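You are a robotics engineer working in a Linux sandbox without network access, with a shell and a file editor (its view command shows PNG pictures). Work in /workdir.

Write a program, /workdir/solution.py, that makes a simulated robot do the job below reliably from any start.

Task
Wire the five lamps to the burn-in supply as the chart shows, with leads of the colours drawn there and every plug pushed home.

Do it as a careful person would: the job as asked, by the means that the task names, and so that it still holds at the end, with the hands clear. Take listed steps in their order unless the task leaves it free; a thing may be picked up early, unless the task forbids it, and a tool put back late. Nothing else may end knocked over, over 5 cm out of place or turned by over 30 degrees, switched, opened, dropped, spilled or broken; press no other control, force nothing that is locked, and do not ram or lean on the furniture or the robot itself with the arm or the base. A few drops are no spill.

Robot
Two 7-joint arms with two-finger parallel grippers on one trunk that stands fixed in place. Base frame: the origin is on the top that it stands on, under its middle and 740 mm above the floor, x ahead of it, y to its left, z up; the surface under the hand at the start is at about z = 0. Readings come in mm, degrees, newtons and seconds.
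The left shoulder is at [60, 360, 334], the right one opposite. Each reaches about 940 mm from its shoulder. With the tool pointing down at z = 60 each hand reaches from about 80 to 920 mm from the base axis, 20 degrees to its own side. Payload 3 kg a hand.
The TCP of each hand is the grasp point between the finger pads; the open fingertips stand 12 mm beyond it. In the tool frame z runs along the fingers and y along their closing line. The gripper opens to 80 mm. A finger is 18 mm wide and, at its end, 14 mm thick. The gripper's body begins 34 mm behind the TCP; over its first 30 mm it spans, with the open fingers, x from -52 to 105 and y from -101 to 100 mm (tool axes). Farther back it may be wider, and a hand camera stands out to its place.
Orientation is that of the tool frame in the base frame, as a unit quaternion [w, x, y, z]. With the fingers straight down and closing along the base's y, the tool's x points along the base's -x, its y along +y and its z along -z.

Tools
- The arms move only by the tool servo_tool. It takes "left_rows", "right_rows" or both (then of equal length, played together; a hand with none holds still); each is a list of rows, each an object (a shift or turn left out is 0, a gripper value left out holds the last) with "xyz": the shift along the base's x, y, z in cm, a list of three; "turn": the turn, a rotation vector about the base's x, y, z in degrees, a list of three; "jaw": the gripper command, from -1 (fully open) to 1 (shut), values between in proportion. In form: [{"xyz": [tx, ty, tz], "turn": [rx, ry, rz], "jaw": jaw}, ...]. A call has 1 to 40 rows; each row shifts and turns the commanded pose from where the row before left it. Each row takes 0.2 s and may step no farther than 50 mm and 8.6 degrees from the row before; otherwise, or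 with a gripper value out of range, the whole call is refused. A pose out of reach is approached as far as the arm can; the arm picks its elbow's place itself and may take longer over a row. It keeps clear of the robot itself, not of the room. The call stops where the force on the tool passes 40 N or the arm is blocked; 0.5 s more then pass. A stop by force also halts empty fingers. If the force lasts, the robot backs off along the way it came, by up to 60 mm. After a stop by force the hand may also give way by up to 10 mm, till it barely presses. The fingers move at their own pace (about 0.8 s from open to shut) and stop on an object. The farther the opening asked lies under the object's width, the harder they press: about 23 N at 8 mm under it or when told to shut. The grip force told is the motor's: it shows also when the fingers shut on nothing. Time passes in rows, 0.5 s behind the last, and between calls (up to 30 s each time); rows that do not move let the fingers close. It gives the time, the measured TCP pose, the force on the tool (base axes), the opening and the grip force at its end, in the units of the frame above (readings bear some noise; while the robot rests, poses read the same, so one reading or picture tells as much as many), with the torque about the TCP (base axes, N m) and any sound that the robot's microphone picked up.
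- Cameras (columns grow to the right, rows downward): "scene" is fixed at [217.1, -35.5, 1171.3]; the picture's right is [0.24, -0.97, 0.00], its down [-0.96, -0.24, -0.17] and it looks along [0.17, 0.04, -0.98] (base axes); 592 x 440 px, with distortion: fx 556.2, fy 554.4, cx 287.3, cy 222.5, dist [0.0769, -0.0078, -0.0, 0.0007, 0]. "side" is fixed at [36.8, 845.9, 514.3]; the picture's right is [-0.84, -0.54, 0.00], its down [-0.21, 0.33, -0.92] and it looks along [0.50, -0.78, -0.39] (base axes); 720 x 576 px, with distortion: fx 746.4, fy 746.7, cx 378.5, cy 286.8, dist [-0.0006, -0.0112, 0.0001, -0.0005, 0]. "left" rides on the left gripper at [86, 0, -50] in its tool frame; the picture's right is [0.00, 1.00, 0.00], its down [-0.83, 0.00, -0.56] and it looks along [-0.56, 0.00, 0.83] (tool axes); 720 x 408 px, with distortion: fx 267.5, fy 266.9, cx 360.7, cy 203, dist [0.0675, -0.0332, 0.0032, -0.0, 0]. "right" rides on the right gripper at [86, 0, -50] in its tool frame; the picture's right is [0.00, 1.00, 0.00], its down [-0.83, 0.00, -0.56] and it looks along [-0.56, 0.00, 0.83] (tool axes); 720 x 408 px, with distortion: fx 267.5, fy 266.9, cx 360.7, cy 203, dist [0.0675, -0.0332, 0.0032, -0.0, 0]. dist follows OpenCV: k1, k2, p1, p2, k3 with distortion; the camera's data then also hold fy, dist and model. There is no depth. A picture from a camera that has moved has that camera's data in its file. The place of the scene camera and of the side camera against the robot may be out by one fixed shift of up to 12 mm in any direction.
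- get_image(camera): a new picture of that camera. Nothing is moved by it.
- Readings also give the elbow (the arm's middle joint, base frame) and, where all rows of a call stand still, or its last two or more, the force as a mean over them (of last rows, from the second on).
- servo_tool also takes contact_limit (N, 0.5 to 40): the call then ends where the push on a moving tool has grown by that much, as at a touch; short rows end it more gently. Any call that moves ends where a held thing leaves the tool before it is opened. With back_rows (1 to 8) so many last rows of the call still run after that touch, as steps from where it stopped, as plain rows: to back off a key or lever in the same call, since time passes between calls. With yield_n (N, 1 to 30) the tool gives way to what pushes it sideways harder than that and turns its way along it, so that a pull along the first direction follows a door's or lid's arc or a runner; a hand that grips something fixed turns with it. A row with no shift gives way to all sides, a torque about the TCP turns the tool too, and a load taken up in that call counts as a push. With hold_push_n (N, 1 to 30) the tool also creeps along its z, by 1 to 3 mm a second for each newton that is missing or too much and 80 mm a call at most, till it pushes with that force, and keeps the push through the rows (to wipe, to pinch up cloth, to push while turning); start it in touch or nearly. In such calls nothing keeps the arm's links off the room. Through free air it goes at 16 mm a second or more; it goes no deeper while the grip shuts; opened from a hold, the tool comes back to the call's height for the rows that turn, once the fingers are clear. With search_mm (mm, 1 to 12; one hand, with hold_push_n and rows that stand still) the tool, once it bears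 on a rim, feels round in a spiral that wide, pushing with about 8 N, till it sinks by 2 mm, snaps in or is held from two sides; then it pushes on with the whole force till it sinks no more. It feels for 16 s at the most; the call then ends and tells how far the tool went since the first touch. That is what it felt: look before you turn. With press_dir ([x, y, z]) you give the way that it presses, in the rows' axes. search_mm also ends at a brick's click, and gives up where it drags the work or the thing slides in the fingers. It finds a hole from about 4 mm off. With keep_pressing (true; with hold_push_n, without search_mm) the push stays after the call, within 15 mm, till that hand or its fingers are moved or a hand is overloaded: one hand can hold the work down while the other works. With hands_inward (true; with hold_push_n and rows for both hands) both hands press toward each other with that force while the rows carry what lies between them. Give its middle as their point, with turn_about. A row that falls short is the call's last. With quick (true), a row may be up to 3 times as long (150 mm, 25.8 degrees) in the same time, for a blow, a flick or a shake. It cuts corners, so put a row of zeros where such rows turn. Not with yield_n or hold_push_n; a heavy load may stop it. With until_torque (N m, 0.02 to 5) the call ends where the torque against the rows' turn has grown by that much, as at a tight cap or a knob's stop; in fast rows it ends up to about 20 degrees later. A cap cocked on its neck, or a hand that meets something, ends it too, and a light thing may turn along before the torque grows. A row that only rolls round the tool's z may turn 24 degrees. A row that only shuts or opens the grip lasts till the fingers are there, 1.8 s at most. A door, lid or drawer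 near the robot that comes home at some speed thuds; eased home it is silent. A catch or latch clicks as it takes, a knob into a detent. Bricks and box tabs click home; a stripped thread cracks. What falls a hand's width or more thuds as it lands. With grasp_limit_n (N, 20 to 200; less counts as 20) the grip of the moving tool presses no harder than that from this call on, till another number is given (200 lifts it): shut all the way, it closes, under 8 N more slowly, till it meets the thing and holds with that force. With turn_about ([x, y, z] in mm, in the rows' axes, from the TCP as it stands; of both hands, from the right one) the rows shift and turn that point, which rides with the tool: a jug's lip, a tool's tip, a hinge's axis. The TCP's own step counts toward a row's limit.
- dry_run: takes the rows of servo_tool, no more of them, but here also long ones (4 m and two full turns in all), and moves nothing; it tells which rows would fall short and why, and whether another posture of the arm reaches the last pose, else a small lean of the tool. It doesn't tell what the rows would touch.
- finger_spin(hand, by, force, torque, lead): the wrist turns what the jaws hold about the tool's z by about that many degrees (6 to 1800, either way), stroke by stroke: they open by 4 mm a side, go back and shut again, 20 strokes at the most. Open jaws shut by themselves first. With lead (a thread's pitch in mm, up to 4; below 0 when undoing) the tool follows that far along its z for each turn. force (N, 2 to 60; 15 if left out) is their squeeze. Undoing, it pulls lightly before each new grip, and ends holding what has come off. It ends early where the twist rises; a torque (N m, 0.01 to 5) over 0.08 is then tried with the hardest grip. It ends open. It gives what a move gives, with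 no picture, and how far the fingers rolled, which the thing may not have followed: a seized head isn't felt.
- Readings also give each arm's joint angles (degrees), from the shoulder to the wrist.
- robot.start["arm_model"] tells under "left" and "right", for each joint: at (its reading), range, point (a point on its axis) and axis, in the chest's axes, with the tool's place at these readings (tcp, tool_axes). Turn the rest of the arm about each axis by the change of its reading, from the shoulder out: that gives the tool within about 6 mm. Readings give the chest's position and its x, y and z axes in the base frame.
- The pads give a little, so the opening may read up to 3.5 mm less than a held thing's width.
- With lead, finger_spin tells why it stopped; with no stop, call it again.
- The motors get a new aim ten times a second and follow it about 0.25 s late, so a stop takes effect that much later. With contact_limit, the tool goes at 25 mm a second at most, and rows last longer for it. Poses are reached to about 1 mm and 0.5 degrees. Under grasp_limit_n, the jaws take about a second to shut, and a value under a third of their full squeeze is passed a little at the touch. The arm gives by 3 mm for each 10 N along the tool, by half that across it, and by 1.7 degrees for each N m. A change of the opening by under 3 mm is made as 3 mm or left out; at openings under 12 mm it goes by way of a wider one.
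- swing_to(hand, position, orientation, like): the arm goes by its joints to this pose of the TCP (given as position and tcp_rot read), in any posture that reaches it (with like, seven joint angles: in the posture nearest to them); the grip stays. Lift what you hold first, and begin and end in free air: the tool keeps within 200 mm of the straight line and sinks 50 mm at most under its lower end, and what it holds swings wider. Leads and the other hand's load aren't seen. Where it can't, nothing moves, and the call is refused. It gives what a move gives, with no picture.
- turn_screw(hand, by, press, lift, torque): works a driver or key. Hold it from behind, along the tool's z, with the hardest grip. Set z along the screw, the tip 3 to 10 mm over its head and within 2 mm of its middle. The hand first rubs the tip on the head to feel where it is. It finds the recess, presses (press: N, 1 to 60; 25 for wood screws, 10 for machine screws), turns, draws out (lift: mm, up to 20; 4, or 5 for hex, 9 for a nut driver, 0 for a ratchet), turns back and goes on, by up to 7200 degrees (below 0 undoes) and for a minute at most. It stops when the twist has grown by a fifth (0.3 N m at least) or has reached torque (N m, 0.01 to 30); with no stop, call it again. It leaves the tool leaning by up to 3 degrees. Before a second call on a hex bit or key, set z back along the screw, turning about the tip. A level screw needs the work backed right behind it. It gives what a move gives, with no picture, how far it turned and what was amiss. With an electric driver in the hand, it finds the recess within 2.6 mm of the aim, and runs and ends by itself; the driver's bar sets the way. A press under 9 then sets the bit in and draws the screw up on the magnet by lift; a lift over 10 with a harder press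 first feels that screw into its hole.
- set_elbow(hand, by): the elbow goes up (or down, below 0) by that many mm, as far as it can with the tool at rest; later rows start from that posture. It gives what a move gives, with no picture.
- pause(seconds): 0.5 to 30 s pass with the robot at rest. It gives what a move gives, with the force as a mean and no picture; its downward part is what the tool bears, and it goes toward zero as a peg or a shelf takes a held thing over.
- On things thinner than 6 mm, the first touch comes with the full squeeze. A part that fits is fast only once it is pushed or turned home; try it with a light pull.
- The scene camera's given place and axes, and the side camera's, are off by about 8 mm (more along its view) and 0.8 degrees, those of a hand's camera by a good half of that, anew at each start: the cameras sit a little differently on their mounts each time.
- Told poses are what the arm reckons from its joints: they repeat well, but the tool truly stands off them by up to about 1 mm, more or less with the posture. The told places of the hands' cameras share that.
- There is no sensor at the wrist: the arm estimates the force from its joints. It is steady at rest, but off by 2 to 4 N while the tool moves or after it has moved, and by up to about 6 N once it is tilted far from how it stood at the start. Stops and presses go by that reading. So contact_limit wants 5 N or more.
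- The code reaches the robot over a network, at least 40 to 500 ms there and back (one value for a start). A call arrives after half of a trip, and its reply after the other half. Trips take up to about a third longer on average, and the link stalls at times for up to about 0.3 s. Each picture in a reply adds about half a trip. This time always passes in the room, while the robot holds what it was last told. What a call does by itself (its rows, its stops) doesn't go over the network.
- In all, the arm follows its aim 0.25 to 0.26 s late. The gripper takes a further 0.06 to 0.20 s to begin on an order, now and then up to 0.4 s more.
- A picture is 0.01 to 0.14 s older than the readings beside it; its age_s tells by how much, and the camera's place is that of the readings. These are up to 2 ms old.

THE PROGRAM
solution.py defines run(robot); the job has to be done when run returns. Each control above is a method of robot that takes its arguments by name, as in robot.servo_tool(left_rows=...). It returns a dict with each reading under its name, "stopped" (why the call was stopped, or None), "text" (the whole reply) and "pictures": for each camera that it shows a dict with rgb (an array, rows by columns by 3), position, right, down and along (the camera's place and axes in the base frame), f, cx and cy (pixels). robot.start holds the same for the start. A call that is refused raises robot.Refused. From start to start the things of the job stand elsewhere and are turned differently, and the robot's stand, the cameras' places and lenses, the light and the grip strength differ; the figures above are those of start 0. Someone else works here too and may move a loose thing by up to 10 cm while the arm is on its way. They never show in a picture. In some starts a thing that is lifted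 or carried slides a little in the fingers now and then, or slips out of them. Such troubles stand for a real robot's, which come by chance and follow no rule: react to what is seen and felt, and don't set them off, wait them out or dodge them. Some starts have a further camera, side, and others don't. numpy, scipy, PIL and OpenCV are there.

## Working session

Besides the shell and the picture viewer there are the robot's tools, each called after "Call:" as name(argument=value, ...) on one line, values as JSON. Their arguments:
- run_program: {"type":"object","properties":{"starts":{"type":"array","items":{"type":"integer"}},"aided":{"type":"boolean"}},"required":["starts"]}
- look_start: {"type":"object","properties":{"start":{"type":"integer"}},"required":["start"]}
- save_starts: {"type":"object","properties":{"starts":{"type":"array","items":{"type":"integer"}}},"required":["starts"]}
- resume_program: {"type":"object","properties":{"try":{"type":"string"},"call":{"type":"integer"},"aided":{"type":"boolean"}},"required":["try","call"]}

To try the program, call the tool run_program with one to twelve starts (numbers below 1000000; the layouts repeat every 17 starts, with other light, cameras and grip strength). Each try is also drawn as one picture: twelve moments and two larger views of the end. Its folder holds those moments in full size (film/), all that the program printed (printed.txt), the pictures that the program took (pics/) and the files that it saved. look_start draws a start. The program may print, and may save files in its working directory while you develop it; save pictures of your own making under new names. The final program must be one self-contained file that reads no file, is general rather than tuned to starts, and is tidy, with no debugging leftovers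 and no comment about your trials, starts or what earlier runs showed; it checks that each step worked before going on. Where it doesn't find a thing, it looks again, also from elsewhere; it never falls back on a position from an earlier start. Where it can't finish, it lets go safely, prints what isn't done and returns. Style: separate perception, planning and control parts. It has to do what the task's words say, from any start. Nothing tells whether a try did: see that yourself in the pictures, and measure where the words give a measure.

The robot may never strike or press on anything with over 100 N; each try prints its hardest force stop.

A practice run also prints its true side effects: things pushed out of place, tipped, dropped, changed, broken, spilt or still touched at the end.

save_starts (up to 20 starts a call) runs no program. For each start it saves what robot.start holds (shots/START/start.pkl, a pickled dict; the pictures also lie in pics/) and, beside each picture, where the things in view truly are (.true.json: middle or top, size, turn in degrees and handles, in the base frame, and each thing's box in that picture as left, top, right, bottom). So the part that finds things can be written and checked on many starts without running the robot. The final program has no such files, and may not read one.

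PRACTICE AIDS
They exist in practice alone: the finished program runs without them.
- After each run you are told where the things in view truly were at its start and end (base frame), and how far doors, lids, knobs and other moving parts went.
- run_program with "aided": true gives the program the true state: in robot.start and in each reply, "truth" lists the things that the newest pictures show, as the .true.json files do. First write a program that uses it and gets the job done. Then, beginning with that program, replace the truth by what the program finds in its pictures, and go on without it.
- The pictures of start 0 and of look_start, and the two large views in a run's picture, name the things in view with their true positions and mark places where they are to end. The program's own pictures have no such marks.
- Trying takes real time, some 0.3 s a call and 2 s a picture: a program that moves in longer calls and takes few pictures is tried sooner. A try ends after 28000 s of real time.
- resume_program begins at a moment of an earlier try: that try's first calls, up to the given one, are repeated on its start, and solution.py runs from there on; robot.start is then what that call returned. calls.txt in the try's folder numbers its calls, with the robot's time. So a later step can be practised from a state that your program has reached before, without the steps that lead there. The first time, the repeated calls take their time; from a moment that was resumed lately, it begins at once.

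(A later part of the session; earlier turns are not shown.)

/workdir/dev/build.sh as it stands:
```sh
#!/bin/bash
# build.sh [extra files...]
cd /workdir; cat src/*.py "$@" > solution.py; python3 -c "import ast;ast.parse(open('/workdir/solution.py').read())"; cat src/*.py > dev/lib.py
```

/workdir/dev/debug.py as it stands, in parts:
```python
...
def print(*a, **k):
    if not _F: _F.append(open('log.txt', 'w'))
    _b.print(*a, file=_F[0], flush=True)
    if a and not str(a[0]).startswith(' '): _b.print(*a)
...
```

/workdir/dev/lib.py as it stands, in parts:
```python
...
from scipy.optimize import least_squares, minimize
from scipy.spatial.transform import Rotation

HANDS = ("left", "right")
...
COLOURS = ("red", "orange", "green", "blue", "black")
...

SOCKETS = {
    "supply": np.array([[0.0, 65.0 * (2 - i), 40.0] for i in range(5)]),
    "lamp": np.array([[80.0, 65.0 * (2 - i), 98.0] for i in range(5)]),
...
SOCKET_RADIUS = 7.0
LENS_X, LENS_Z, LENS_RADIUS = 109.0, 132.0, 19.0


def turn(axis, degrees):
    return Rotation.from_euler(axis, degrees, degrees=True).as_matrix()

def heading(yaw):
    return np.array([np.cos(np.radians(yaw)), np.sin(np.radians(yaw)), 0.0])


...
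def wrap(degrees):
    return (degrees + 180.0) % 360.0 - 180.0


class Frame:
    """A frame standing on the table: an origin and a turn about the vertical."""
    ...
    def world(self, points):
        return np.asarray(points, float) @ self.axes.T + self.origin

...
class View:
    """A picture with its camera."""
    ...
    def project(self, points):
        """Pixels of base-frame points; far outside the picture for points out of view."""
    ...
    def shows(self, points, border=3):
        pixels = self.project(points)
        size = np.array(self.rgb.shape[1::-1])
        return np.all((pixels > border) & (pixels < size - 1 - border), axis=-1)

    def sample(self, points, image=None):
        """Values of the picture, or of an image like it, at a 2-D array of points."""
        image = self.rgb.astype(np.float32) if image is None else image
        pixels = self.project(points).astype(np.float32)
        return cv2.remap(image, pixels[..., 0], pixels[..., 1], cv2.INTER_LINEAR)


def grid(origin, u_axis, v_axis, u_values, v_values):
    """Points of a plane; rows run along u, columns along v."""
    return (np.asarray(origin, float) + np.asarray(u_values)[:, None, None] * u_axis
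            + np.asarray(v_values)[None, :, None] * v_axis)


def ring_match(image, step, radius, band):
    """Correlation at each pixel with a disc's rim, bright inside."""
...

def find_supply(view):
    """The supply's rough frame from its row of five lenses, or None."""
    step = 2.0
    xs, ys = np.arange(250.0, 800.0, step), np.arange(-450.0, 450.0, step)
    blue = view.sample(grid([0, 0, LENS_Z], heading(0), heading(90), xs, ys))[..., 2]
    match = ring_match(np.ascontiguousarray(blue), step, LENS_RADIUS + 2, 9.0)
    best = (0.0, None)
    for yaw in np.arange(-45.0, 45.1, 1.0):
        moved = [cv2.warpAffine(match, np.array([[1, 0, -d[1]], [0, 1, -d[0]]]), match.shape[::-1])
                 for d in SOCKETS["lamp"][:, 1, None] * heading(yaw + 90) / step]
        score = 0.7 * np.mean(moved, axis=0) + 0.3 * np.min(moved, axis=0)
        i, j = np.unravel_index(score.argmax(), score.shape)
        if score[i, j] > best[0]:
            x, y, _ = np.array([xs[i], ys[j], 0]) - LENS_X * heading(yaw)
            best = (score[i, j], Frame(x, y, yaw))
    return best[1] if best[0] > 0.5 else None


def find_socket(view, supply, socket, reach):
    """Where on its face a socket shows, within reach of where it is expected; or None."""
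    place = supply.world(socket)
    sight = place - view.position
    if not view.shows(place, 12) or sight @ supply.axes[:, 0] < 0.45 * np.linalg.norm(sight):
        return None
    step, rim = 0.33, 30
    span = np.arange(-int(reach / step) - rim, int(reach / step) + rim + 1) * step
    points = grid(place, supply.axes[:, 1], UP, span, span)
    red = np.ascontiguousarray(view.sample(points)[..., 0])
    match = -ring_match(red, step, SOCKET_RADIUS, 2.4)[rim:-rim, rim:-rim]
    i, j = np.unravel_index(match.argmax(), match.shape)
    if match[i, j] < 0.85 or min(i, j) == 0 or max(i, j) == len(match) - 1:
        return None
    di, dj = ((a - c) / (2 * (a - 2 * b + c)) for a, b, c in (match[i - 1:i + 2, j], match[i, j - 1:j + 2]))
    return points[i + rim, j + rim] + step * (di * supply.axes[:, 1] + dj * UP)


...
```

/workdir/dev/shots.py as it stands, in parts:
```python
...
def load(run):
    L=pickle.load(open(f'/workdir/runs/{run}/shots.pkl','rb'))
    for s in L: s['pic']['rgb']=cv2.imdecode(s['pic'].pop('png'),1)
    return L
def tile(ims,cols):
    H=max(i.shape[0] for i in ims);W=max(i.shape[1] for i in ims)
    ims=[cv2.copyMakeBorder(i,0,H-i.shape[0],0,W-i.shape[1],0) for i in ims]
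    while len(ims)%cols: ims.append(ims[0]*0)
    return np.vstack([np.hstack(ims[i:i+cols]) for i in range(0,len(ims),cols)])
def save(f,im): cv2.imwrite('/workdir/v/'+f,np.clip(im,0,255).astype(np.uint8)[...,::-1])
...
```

View /workdir/v/a.png

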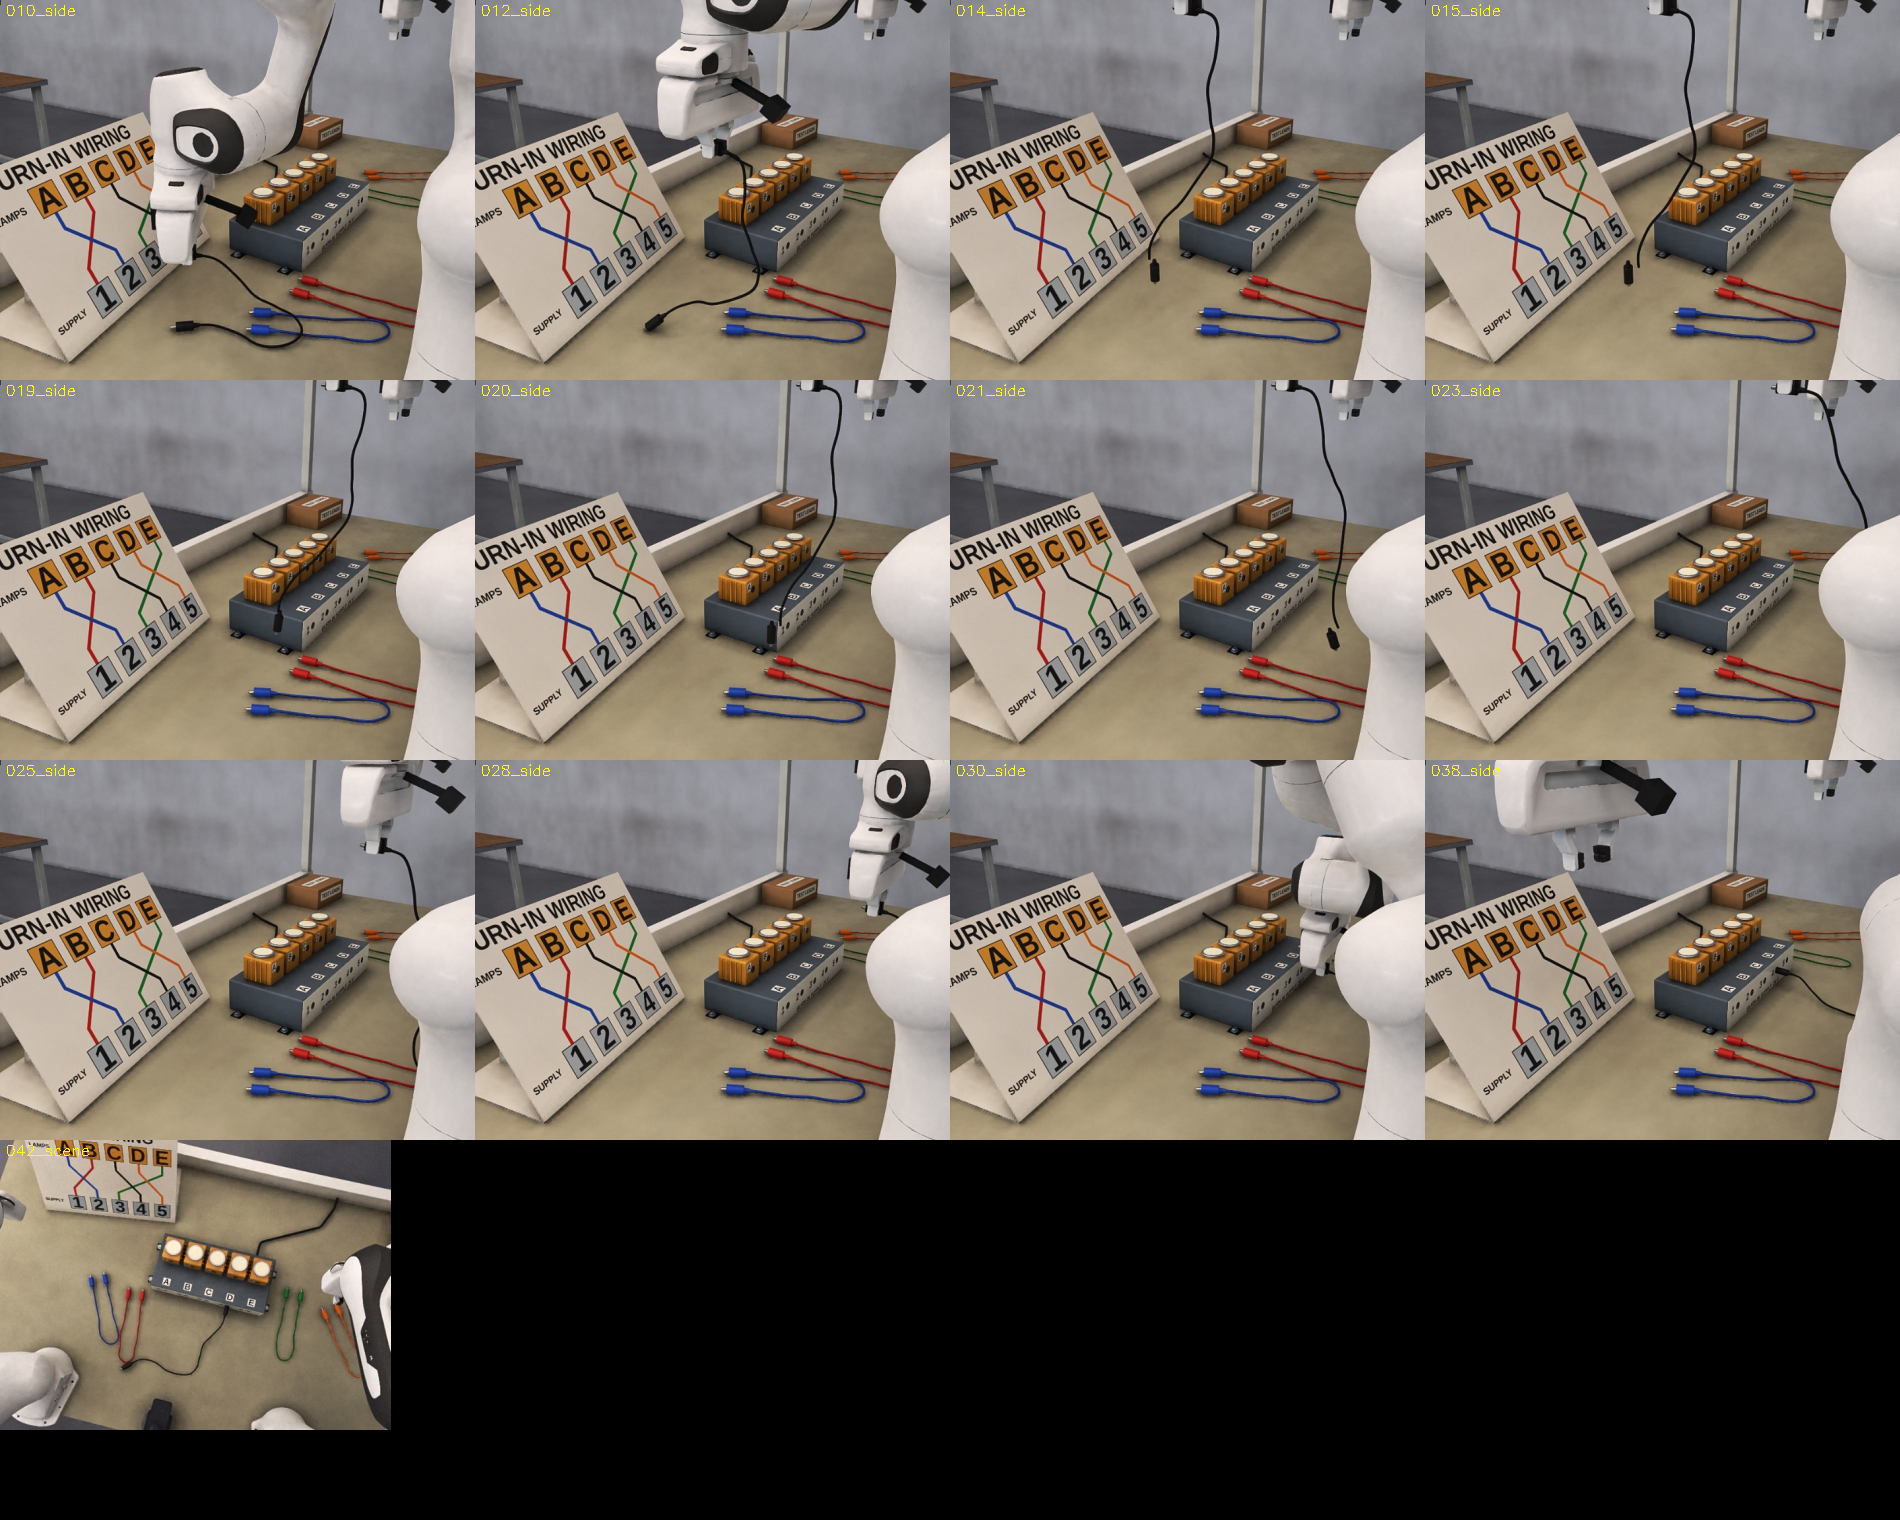

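```bash
cd /workdir; grep servo runs/007_start0/log.txt | cut -c1-230; python3 - <<'E'
import cv2,numpy as np,glob
fs=['runs/007_start0/pics/%s_left.png'%n for n in ('006','009','016','031')]+['runs/006_start1/pics/028_right.png','runs/006_start1/pics/047_left.png','runs/006_start1/pics/049_left.png','runs/006_start1/pics/052_left.png']
ims=[]
for i,f in enumerate(fs):
    im=cv2.imread(f)
    c=im[200:408,280:440] if i<4 else im[130:234,320:400]
    ims.append(cv2.resize(c[::-1,::-1],(480,624),interpolation=cv2.INTER_CUBIC))
cv2.imwrite('v/a.png',np.vstack([np.hstack(ims[:4]),np.hstack(ims[4:])]))
E
```

```text
  #1 servo r t=3 p=[399.6, -400.4, 400.1] F=[0.9, 0.8, -0.8] w=79.9 j=[1, -40, -6, 145, -4, 75, -3]
  #2 servo l t=6 p=[476.5, 335.0, 59.6] F=[-1.7, -3.0, 0.9] w=34.0 j=[1, 14, 2, 152, -3, 14, 34]
  #3 servo l t=8 p=[477.2, 335.1, 13.3] F=[-1.0, -1.2, 0.4] w=34.0 j=[2, 23, 1, 150, -4, 7, 35]
  #4 servo l t=10 p=[477.2, 335.1, 13.4] F=[-1.1, -0.6, 0.4] w=13.2 j=[2, 23, 1, 150, -4, 7, 35]
  #6 servo l t=12 p=[476.6, 335.1, 119.5] F=[-0.4, -0.1, -1.5] w=13.2 j=[0, 3, 3, 153, -1, 24, 33]
  #9 servo l t=14 p=[399.4, 300.2, 299.5] F=[-0.5, -1.1, -2.4] w=13.2 j=[8, -35, 2, 157, 2, 58, 9]
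  #11 servo l t=16 p=[399.5, 300.2, 489.3] F=[0.0, 0.6, -0.6] w=13.2 j=[7, -38, 2, 131, 1, 87, 9]
  #15 servo l t=19 p=[329.9, 149.8, 489.7] F=[-0.2, -1.0, -0.9] w=13.2 j=[13, -41, 17, 131, 11, 89, 26]
  #19 servo l t=20 p=[269.6, 200.3, 489.4] F=[0.4, -0.5, -1.5] w=13.2 j=[15, -55, 13, 139, 10, 95, 24]
  #21 servo l t=22 p=[259.7, 150.6, 379.6] F=[0.6, -1.1, -0.2] w=13.2 j=[18, -54, 22, 154, 18, 80, 28]
  #23 servo l t=24 p=[249.4, 20.6, 249.6] F=[-0.6, 0.7, -1.3] w=13.2 j=[17, -28, 45, 153, 26, 51, 42]
  #25 servo l t=27 p=[329.4, -113.1, 59.4] F=[-0.1, -1.4, -0.7] w=13.2 j=[23, 34, 35, 125, -37, 32, 86]
  #28 servo l t=28 p=[351.2, -114.0, 45.9] F=[-1.3, -0.4, -0.6] w=13.2 j=[23, 37, 33, 122, -38, 32, 84]
  #29 servo l t=32 p=[363.4, -114.6, 46.0] F=[-1.4, -0.7, -1.4] w=13.2 j=[22, 38, 34, 120, -36, 33, 81] the left tool went since the first touch: [7.0, -0.1, 0.6] heard: snap stopped in row 3 (left hand): it sank and bears again, 
  #30 servo l t=34 p=[363.4, -114.6, 46.0] F=[-1.2, -0.8, -1.9] w=34.3 j=[22, 38, 34, 120, -36, 33, 81]
  #31 servo l t=39 p=[400.1, 450.3, 399.9] F=[-0.9, -1.7, -1.0] w=34.3 j=[-16, -38, 1, 144, 1, 74, -16]
  #34 servo r t=41 p=[400.2, -360.0, 380.0] F=[-0.3, -1.6, -0.8] w=79.9 j=[4, -26, -3, 135, -1, 91, 1]
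```

View /workdir/v/a.png

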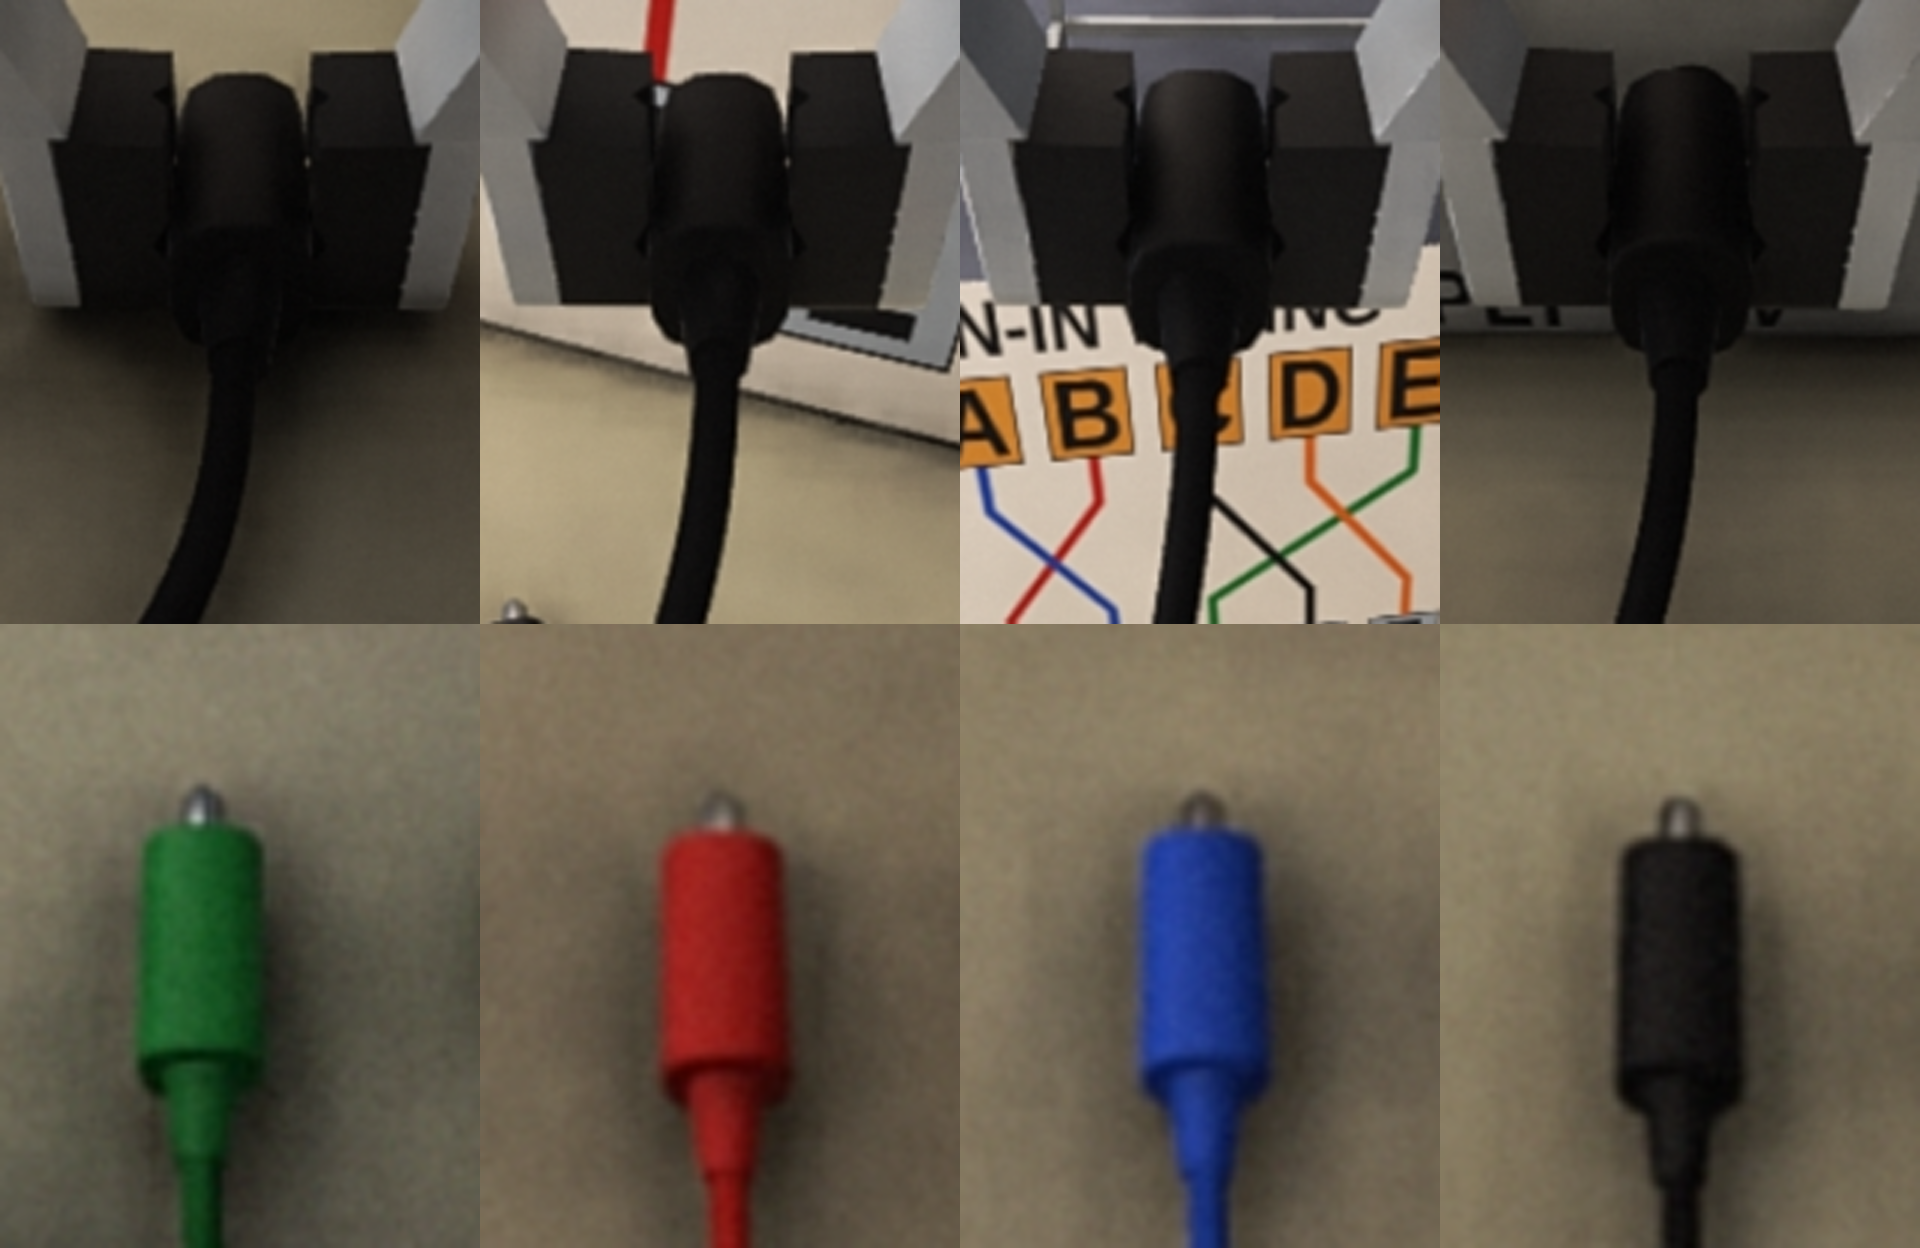

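```bash
cd /workdir/dev; cat > t8.py <<'E'
from lib import *; from shots import *
def box(lo,hi): return np.array([[x,y,z] for x in(lo[0],hi[0]) for y in (lo[1],hi[1]) for z in (lo[2],hi[2])],float)
L=[s for s in load('007_start0') if s['cam']=='side']
ims=[]
for s in (L[0],L[1],L[8],L[9],L[10],L[11]):
    v=View(s['pic']); st=s['state']; w,x,y,z=st['left_tcp_rot']; R=Rotation.from_quat([x,y,z,w]).as_matrix(); p=np.array(st['left_position'])
    im=cv2.resize(v.rgb,None,fx=2,fy=2,interpolation=cv2.INTER_CUBIC)
    for lo,hi in [((-32,-101,-110),(32,101,-34)),((-52,-20,-64),(105,20,-34))]:
        B=box(lo,hi)@R.T+p
        for i in range(8):
            for j in (1,2,4):
                if i&j==0: cv2.polylines(im,[(v.project(np.linspace(B[i],B[i|j],20))*2).round().astype(np.int32)],False,(0,255,255),1)
    c=(v.project(p+[0,0,90])*2).astype(int); x0=np.clip(c[0]-260,0,1440-520);y0=np.clip(c[1]-260,0,1152-520)
    ims.append(im[y0:y0+520,x0:x0+520])
save('a.png',tile(ims,3))
E
python3 t8.py
```

```text
(no output)
```

View /workdir/v/a.png

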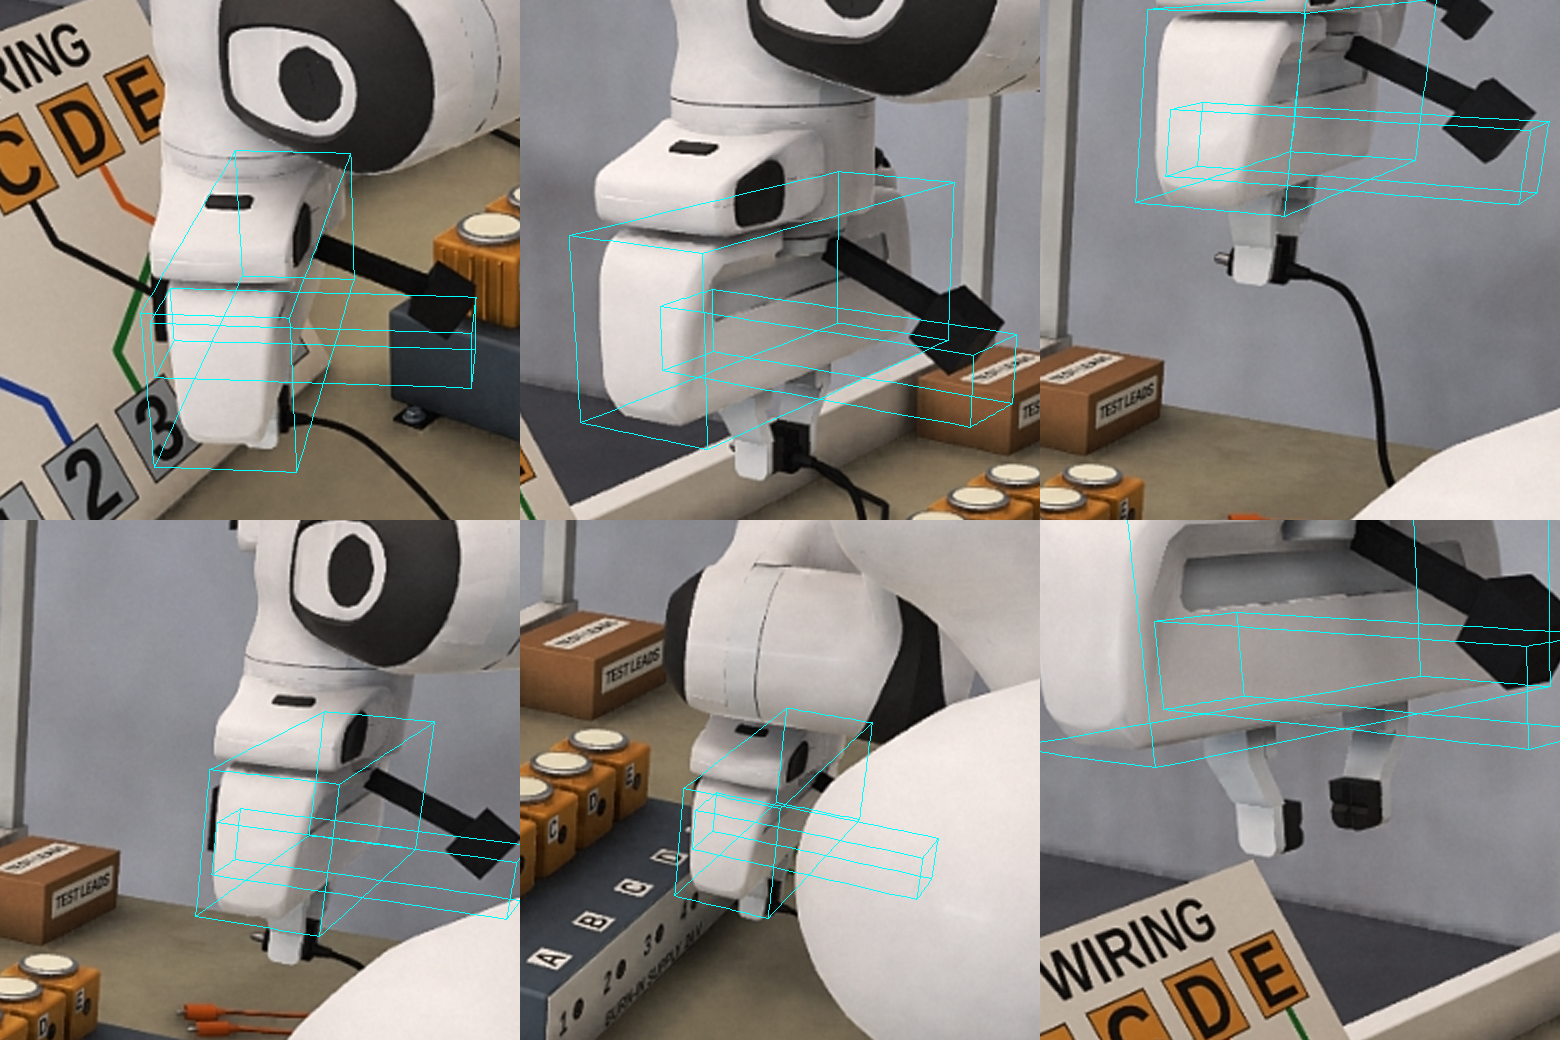

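```bash
cd /workdir
python3 - <<'E'
import re
s=open('src/00_head.py').read()
s=s.replace("from scipy.spatial.transform import Rotation\n","from scipy.ndimage import map_coordinates\nfrom scipy.sparse.csgraph import dijkstra\nfrom scipy.spatial import ConvexHull, cKDTree\nfrom scipy.spatial.transform import Rotation\n")
s+='''def box(low, high):
    return np.array([[x, y, z] for x in (low[0], high[0]) for y in (low[1], high[1]) for z in (low[2], high[2])], float)


class Solid:
    """A convex obstacle."""

    def __init__(self, corners):
        planes = np.unique(ConvexHull(corners).equations.round(5), axis=0).astype(np.float32)
        self.normals, self.offsets = planes[:, :3], planes[:, 3]

    def clearance(self, points):
        return (np.asarray(points, np.float32) @ self.normals.T + self.offsets).max(axis=-1)

    def hides(self, eye, points, margin):
        """Which of the points lie behind the solid, or in it, as seen from the eye."""
        enter, leave = np.zeros(points.shape[:-1]), np.ones(points.shape[:-1])
        for normal, offset in zip(self.normals, self.offsets - margin):
            near, far = eye @ normal + offset, points @ normal + offset
            crossing = near / np.where(far == near, 1e-9, near - far)
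            if near > 0:
                enter = np.maximum(enter, np.where(far < near, crossing, 2.0))
            else:
                leave = np.minimum(leave, np.where(far > near, crossing, 1.0))
        return enter <= leave


def supply_solids(supply):
    parts = [((0, -173, 0), (171, 173, 69)), ((79, -161, 69), (141, 161, 135)),
             ((17, -199, 0), (45, 199, 12)), ((125, -199, 0), (153, 199, 12))]
    return [Solid(supply.world(box(*part))) for part in parts]


def on_chart(along, up):
    """A point of the chart's face, in the chart's frame."""
    along, up = np.broadcast_arrays(along, up)
    return np.stack([up * np.sin(CHART_LEAN), along, up * np.cos(CHART_LEAN)], -1)


def chart_solid(chart):
    sides = np.array([-178.0, 246.0])
    return Solid(chart.world(np.vstack([on_chart(sides, 0.0), on_chart(sides, 303.0), on_chart(sides, 0.0) + [195, 0, 0]])))


ROBOT_SOLIDS = [Solid(box((-90, -70, 0), (70, 70, 600)))] + [
    Solid(box((-100, 360 * side - 105, 0), (150, 360 * side + 105, 400))) for side in (1, -1)]


'''
s=s.replace("LENS_X, LENS_Z, LENS_RADIUS = 109.0, 132.0, 19.0\n","""LENS_X, LENS_Z, LENS_RADIUS = 109.0, 132.0, 19.0
CHART_LEAN, CHART_PITCH, CHART_TILES = np.radians(28.0), 66.7, 229.0
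CHART_STUBS = {"lamp": 191.0, "supply": 86.0}
PLUG_RADIUS, PLUG_FRONT, PLUG_BACK, PLUG_END, PIN = 7.0, 14.0, 12.0, 24.0, 10.0
""")
open('src/00_head.py','w').write(s)
s=open('src/11_supply.py').read()
a=s.index('def find_supply'); b=s.index('def find_socket')
s=s[:a]+'''def find_row(view, height, pitch, matcher):
    """The frame of the best row of five marks at that height, and its score."""
    step = 2.0
    xs, ys = np.arange(200.0, 950.0, step), np.arange(-700.0, 700.0, step)
    match = matcher(view.sample(grid([0, 0, height], heading(0), heading(90), xs, ys)), step)
    best = (None, 0.0)
    for yaw in np.arange(-45.0, 45.1, 1.0):
        moved = [cv2.warpAffine(match, np.array([[1, 0, -d[1]], [0, 1, -d[0]]]), match.shape[::-1])
                 for d in np.arange(-2, 3)[:, None] * pitch * heading(yaw + 90) / step]
        score = 0.7 * np.mean(moved, axis=0) + 0.3 * np.min(moved, axis=0)
        i, j = np.unravel_index(score.argmax(), score.shape)
        if score[i, j] > best[1]:
            best = (Frame(xs[i], ys[j], yaw), score[i, j])
    return best


def find_supply(view):
    """The supply's rough frame from its row of five lenses, or None."""
    def lenses(rgb, step):
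        return ring_match(np.ascontiguousarray(rgb[..., 2]), step, LENS_RADIUS + 2, 9.0)

    row, score = find_row(view, LENS_Z, SOCKET_PITCH, lenses)
    return Frame(*row.world([-LENS_X, 0, 0])[:2], row.yaw) if score > 0.5 else None


'''+s[b:]
open('src/11_supply.py','w').write(s)
s=open('src/00_head.py').read()
s=s.replace('SOCKETS = {','SOCKET_PITCH = 65.0\nSOCKETS = {').replace('65.0 * (2 - i)','SOCKET_PITCH * (2 - i)')
open('src/00_head.py','w').write(s)
E
cat > src/12_chart.py <<'E'
def amber(rgb):
    """How much like the chart's lamp tiles each colour is."""
    r, g, b = np.moveaxis(rgb, -1, 0)
    return np.clip(np.minimum(r - b, 2.5 * (g - b)) / (r + g + b + 30), 0.0, 0.4)


def find_chart(view):
    """The chart's frame, at the foot of its middle column, from its row of lamp tiles; or None."""
    def tiles(rgb, step):
        likeness = amber(rgb)
        return cv2.GaussianBlur(likeness, None, 12 / step) - cv2.GaussianBlur(likeness, None, 35 / step)

    middle = on_chart(0.0, CHART_TILES)
    row, _ = find_row(view, middle[2], CHART_PITCH, tiles)
    if row is None:
        return None
    along, up = np.meshgrid(np.arange(-175.0, 176.0, 2.0), np.arange(-34.0, 35.0, 2.0))
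    off_column = np.abs(along - CHART_PITCH * np.clip(np.round(along / CHART_PITCH), -2, 2))
    reach = np.maximum(off_column, np.abs(up))
    likeness = cv2.GaussianBlur(amber(view.rgb.astype(np.float32)), None, 1.5)
    points = on_chart(along, up + CHART_TILES)

    def misfit(values):
        seen = view.sample(Frame(*values).world(points), likeness)
        return seen[reach > 26].mean() - seen[(reach > 15) & (reach < 24)].mean()

    guess = np.r_[row.world(-middle)[:2], row.yaw]
    fit = minimize(misfit, guess, method="Nelder-Mead",
                   options={"initial_simplex": guess + np.vstack([np.zeros(3), np.diag([8, 8, 3])]), "xatol": 0.1})
    return Frame(*fit.x) if fit.fun < -0.1 else None


def colour_of(ratio):
    """The index in COLOURS of colours given as ratios to their background."""
    ratio = np.asarray(ratio)
    warm, cool = ratio[..., 0] - ratio[..., 1], ratio[..., 2] - ratio[..., 1]
    hue = np.degrees(np.arctan2(cool, warm))
    nearest = np.abs(wrap(hue[..., None] - HUES)).argmin(axis=-1)
    grey = np.ptp(ratio, axis=-1) < 0.3 * (1 - ratio.min(axis=-1))
    return np.where(grey, COLOURS.index("black"), nearest)


def read_chart(view, chart):
    """For each lead colour, the index of its socket in each row; None unless all ten ends read well."""
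    wiring = {colour: {} for colour in COLOURS}
    for row, height in CHART_STUBS.items():
        for index in range(5):
            along, up = np.meshgrid(CHART_PITCH * (2 - index) + np.arange(-16.0, 17.0), height + np.arange(-6.0, 7.0))
            points = chart.world(on_chart(along, up))
            across = np.median(view.sample(points), axis=0)
            ratio = across / np.maximum(np.percentile(across, 75, axis=0), 1)
            ink = ratio[np.convolve(ratio.min(axis=1), np.ones(3), "valid").argmin() + 1]
            if not view.shows(points).all() or ink.min() > 0.6:
                return None
            DBG.append((row, index, ink))
            wiring[COLOURS[colour_of(ink)]][row] = index
    return wiring if all(len(ends) == 2 for ends in wiring.values()) else None


DBG = []
E
sed -i 's/^UP = /HUES = np.array([0.0, -28.0, -145.0, 103.0])\nUP = /' src/00_head.py
dev/build.sh; cd dev; cat > t9.py <<'E'
from lib import *; from shots import *
import time
for r in RUNS:
    L=load(r); t=[t for t in L[0]['truth'] if 'chart' in t['name']][0]
    F=Frame(*t['centre'][:2],t['yaw']+90); o=F.world([-96.5,-33,0])
    t0=time.time(); v=View(L[0]['pic']); c=find_chart(v); DBG.clear()
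    w=read_chart(v,c)
    print(r,np.round(c.origin-o)[:2],round(c.yaw-F.yaw,1),w and {k:(a['lamp'],a['supply']) for k,a in w.items()},round(time.time()-t0,1), [find_chart(View(L[k]['pic'])) is None for k in (1,2,3)])
    print('   ',[ (round(np.degrees(np.arctan2(i[2]-i[1],i[0]-i[1]))),round(float(np.ptp(i)/(1-i.min())),2)) for _,_,i in DBG])
E
python3 t9.py
```

```text
006_start1 [-7. -2.] 1.3 {'red': (1, 0), 'orange': (3, 4), 'green': (4, 2), 'blue': (0, 1), 'black': (2, 3)} 1.1 [True, True, False]
    [(104, 0.59), (-2, 0.63), (-56, 0.04), (-30, 0.89), (-139, 0.34), (-2, 0.62), (104, 0.55), (-138, 0.34), (-54, 0.05), (-30, 0.86)]
006_start2 [0. 3.] 0.7 {'red': (1, 0), 'orange': (3, 4), 'green': (4, 2), 'blue': (0, 1), 'black': (2, 3)} 0.9 [True, True, True]
    [(105, 0.65), (-2, 0.69), (-34, 0.04), (-28, 0.9), (-140, 0.36), (-2, 0.66), (103, 0.6), (-138, 0.34), (-33, 0.03), (-29, 0.88)]
006_start3 [-4.  2.] -0.5 {'red': (1, 0), 'orange': (3, 4), 'green': (4, 2), 'blue': (0, 1), 'black': (2, 3)} 0.7 [True, True, True]
    [(104, 0.6), (-2, 0.66), (-54, 0.03), (-27, 0.87), (-139, 0.33), (-1, 0.63), (103, 0.55), (-138, 0.31), (-32, 0.04), (-29, 0.84)]
006_start4 [0. 1.] 0.5 {'red': (1, 0), 'orange': (3, 4), 'green': (4, 2), 'blue': (0, 1), 'black': (2, 3)} 1.1 [True, True, True]
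    [(103, 0.59), (-2, 0.65), (-49, 0.04), (-29, 0.87), (-140, 0.36), (-2, 0.64), (105, 0.59), (-139, 0.35), (-46, 0.03), (-30, 0.86)]
006_start5 [ 2. -1.] 0.9 {'red': (1, 0), 'orange': (3, 4), 'green': (4, 2), 'blue': (0, 1), 'black': (2, 3)} 0.8 [False, True, False]
    [(106, 0.64), (-1, 0.68), (-4, 0.01), (-27, 0.92), (-139, 0.37), (-2, 0.65), (105, 0.61), (-140, 0.36), (-41, 0.02), (-29, 0.9)]
006_start8 [ 2. -5.] 0.9 {'red': (1, 0), 'orange': (3, 4), 'green': (4, 2), 'blue': (0, 1), 'black': (2, 3)} 0.9 [True, True, True]
    [(106, 0.66), (-1, 0.75), (-38, 0.03), (-32, 0.91), (-140, 0.41), (-3, 0.7), (105, 0.65), (-139, 0.38), (-33, 0.02), (-30, 0.92)]
006_start9 [-5. -0.] 0.6 {'red': (1, 0), 'orange': (3, 4), 'green': (4, 2), 'blue': (0, 1), 'black': (2, 3)} 0.9 [False, True, True]
    [(106, 0.66), (-2, 0.66), (-29, 0.02), (-29, 0.89), (-141, 0.36), (-1, 0.61), (105, 0.6), (-141, 0.37), (-43, 0.01), (-29, 0.87)]
006_start10 [-9.  3.] -0.3 {'red': (1, 0), 'orange': (3, 4), 'green': (4, 2), 'blue': (0, 1), 'black': (2, 3)} 1.2 [True, True, True]
    [(104, 0.57), (-3, 0.63), (-60, 0.04), (-27, 0.88), (-139, 0.37), (-2, 0.63), (105, 0.56), (-137, 0.32), (-23, 0.04), (-29, 0.89)]
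006_start11 [4. 7.] -0.4 {'red': (1, 0), 'orange': (3, 4), 'green': (4, 2), 'blue': (0, 1), 'black': (2, 3)} 1.6 [False, True, True]
    [(107, 0.7), (-1, 0.71), (98, 0.01), (-29, 0.92), (-142, 0.4), (-1, 0.68), (106, 0.67), (-141, 0.39), (94, 0.01), (-29, 0.89)]
006_start14 [-1. -4.] -0.3 {'red': (1, 0), 'orange': (3, 4), 'green': (4, 2), 'blue': (0, 1), 'black': (2, 3)} 1.2 [True, True, False]
    [(105, 0.64), (-2, 0.7), (-56, 0.02), (-28, 0.9), (-140, 0.38), (-3, 0.68), (106, 0.61), (-137, 0.31), (-52, 0.03), (-27, 0.9)]
006_start15 [13. -3.] -0.9 {'red': (1, 0), 'orange': (3, 4), 'green': (4, 2), 'blue': (0, 1), 'black': (2, 3)} 1.0 [False, True, False]
    [(106, 0.71), (-1, 0.74), (99, 0.01), (-28, 0.96), (-141, 0.41), (-1, 0.7), (107, 0.71), (-142, 0.41), (93, 0.01), (-30, 0.93)]
006_start16 [11.  4.] 0.1 {'red': (1, 0), 'orange': (3, 4), 'green': (4, 2), 'blue': (0, 1), 'black': (2, 3)} 0.8 [True, True, True]
    [(107, 0.71), (-2, 0.75), (-46, 0.0), (-31, 0.91), (-140, 0.38), (-2, 0.73), (107, 0.67), (-141, 0.39), (-75, 0.01), (-28, 0.88)]
```

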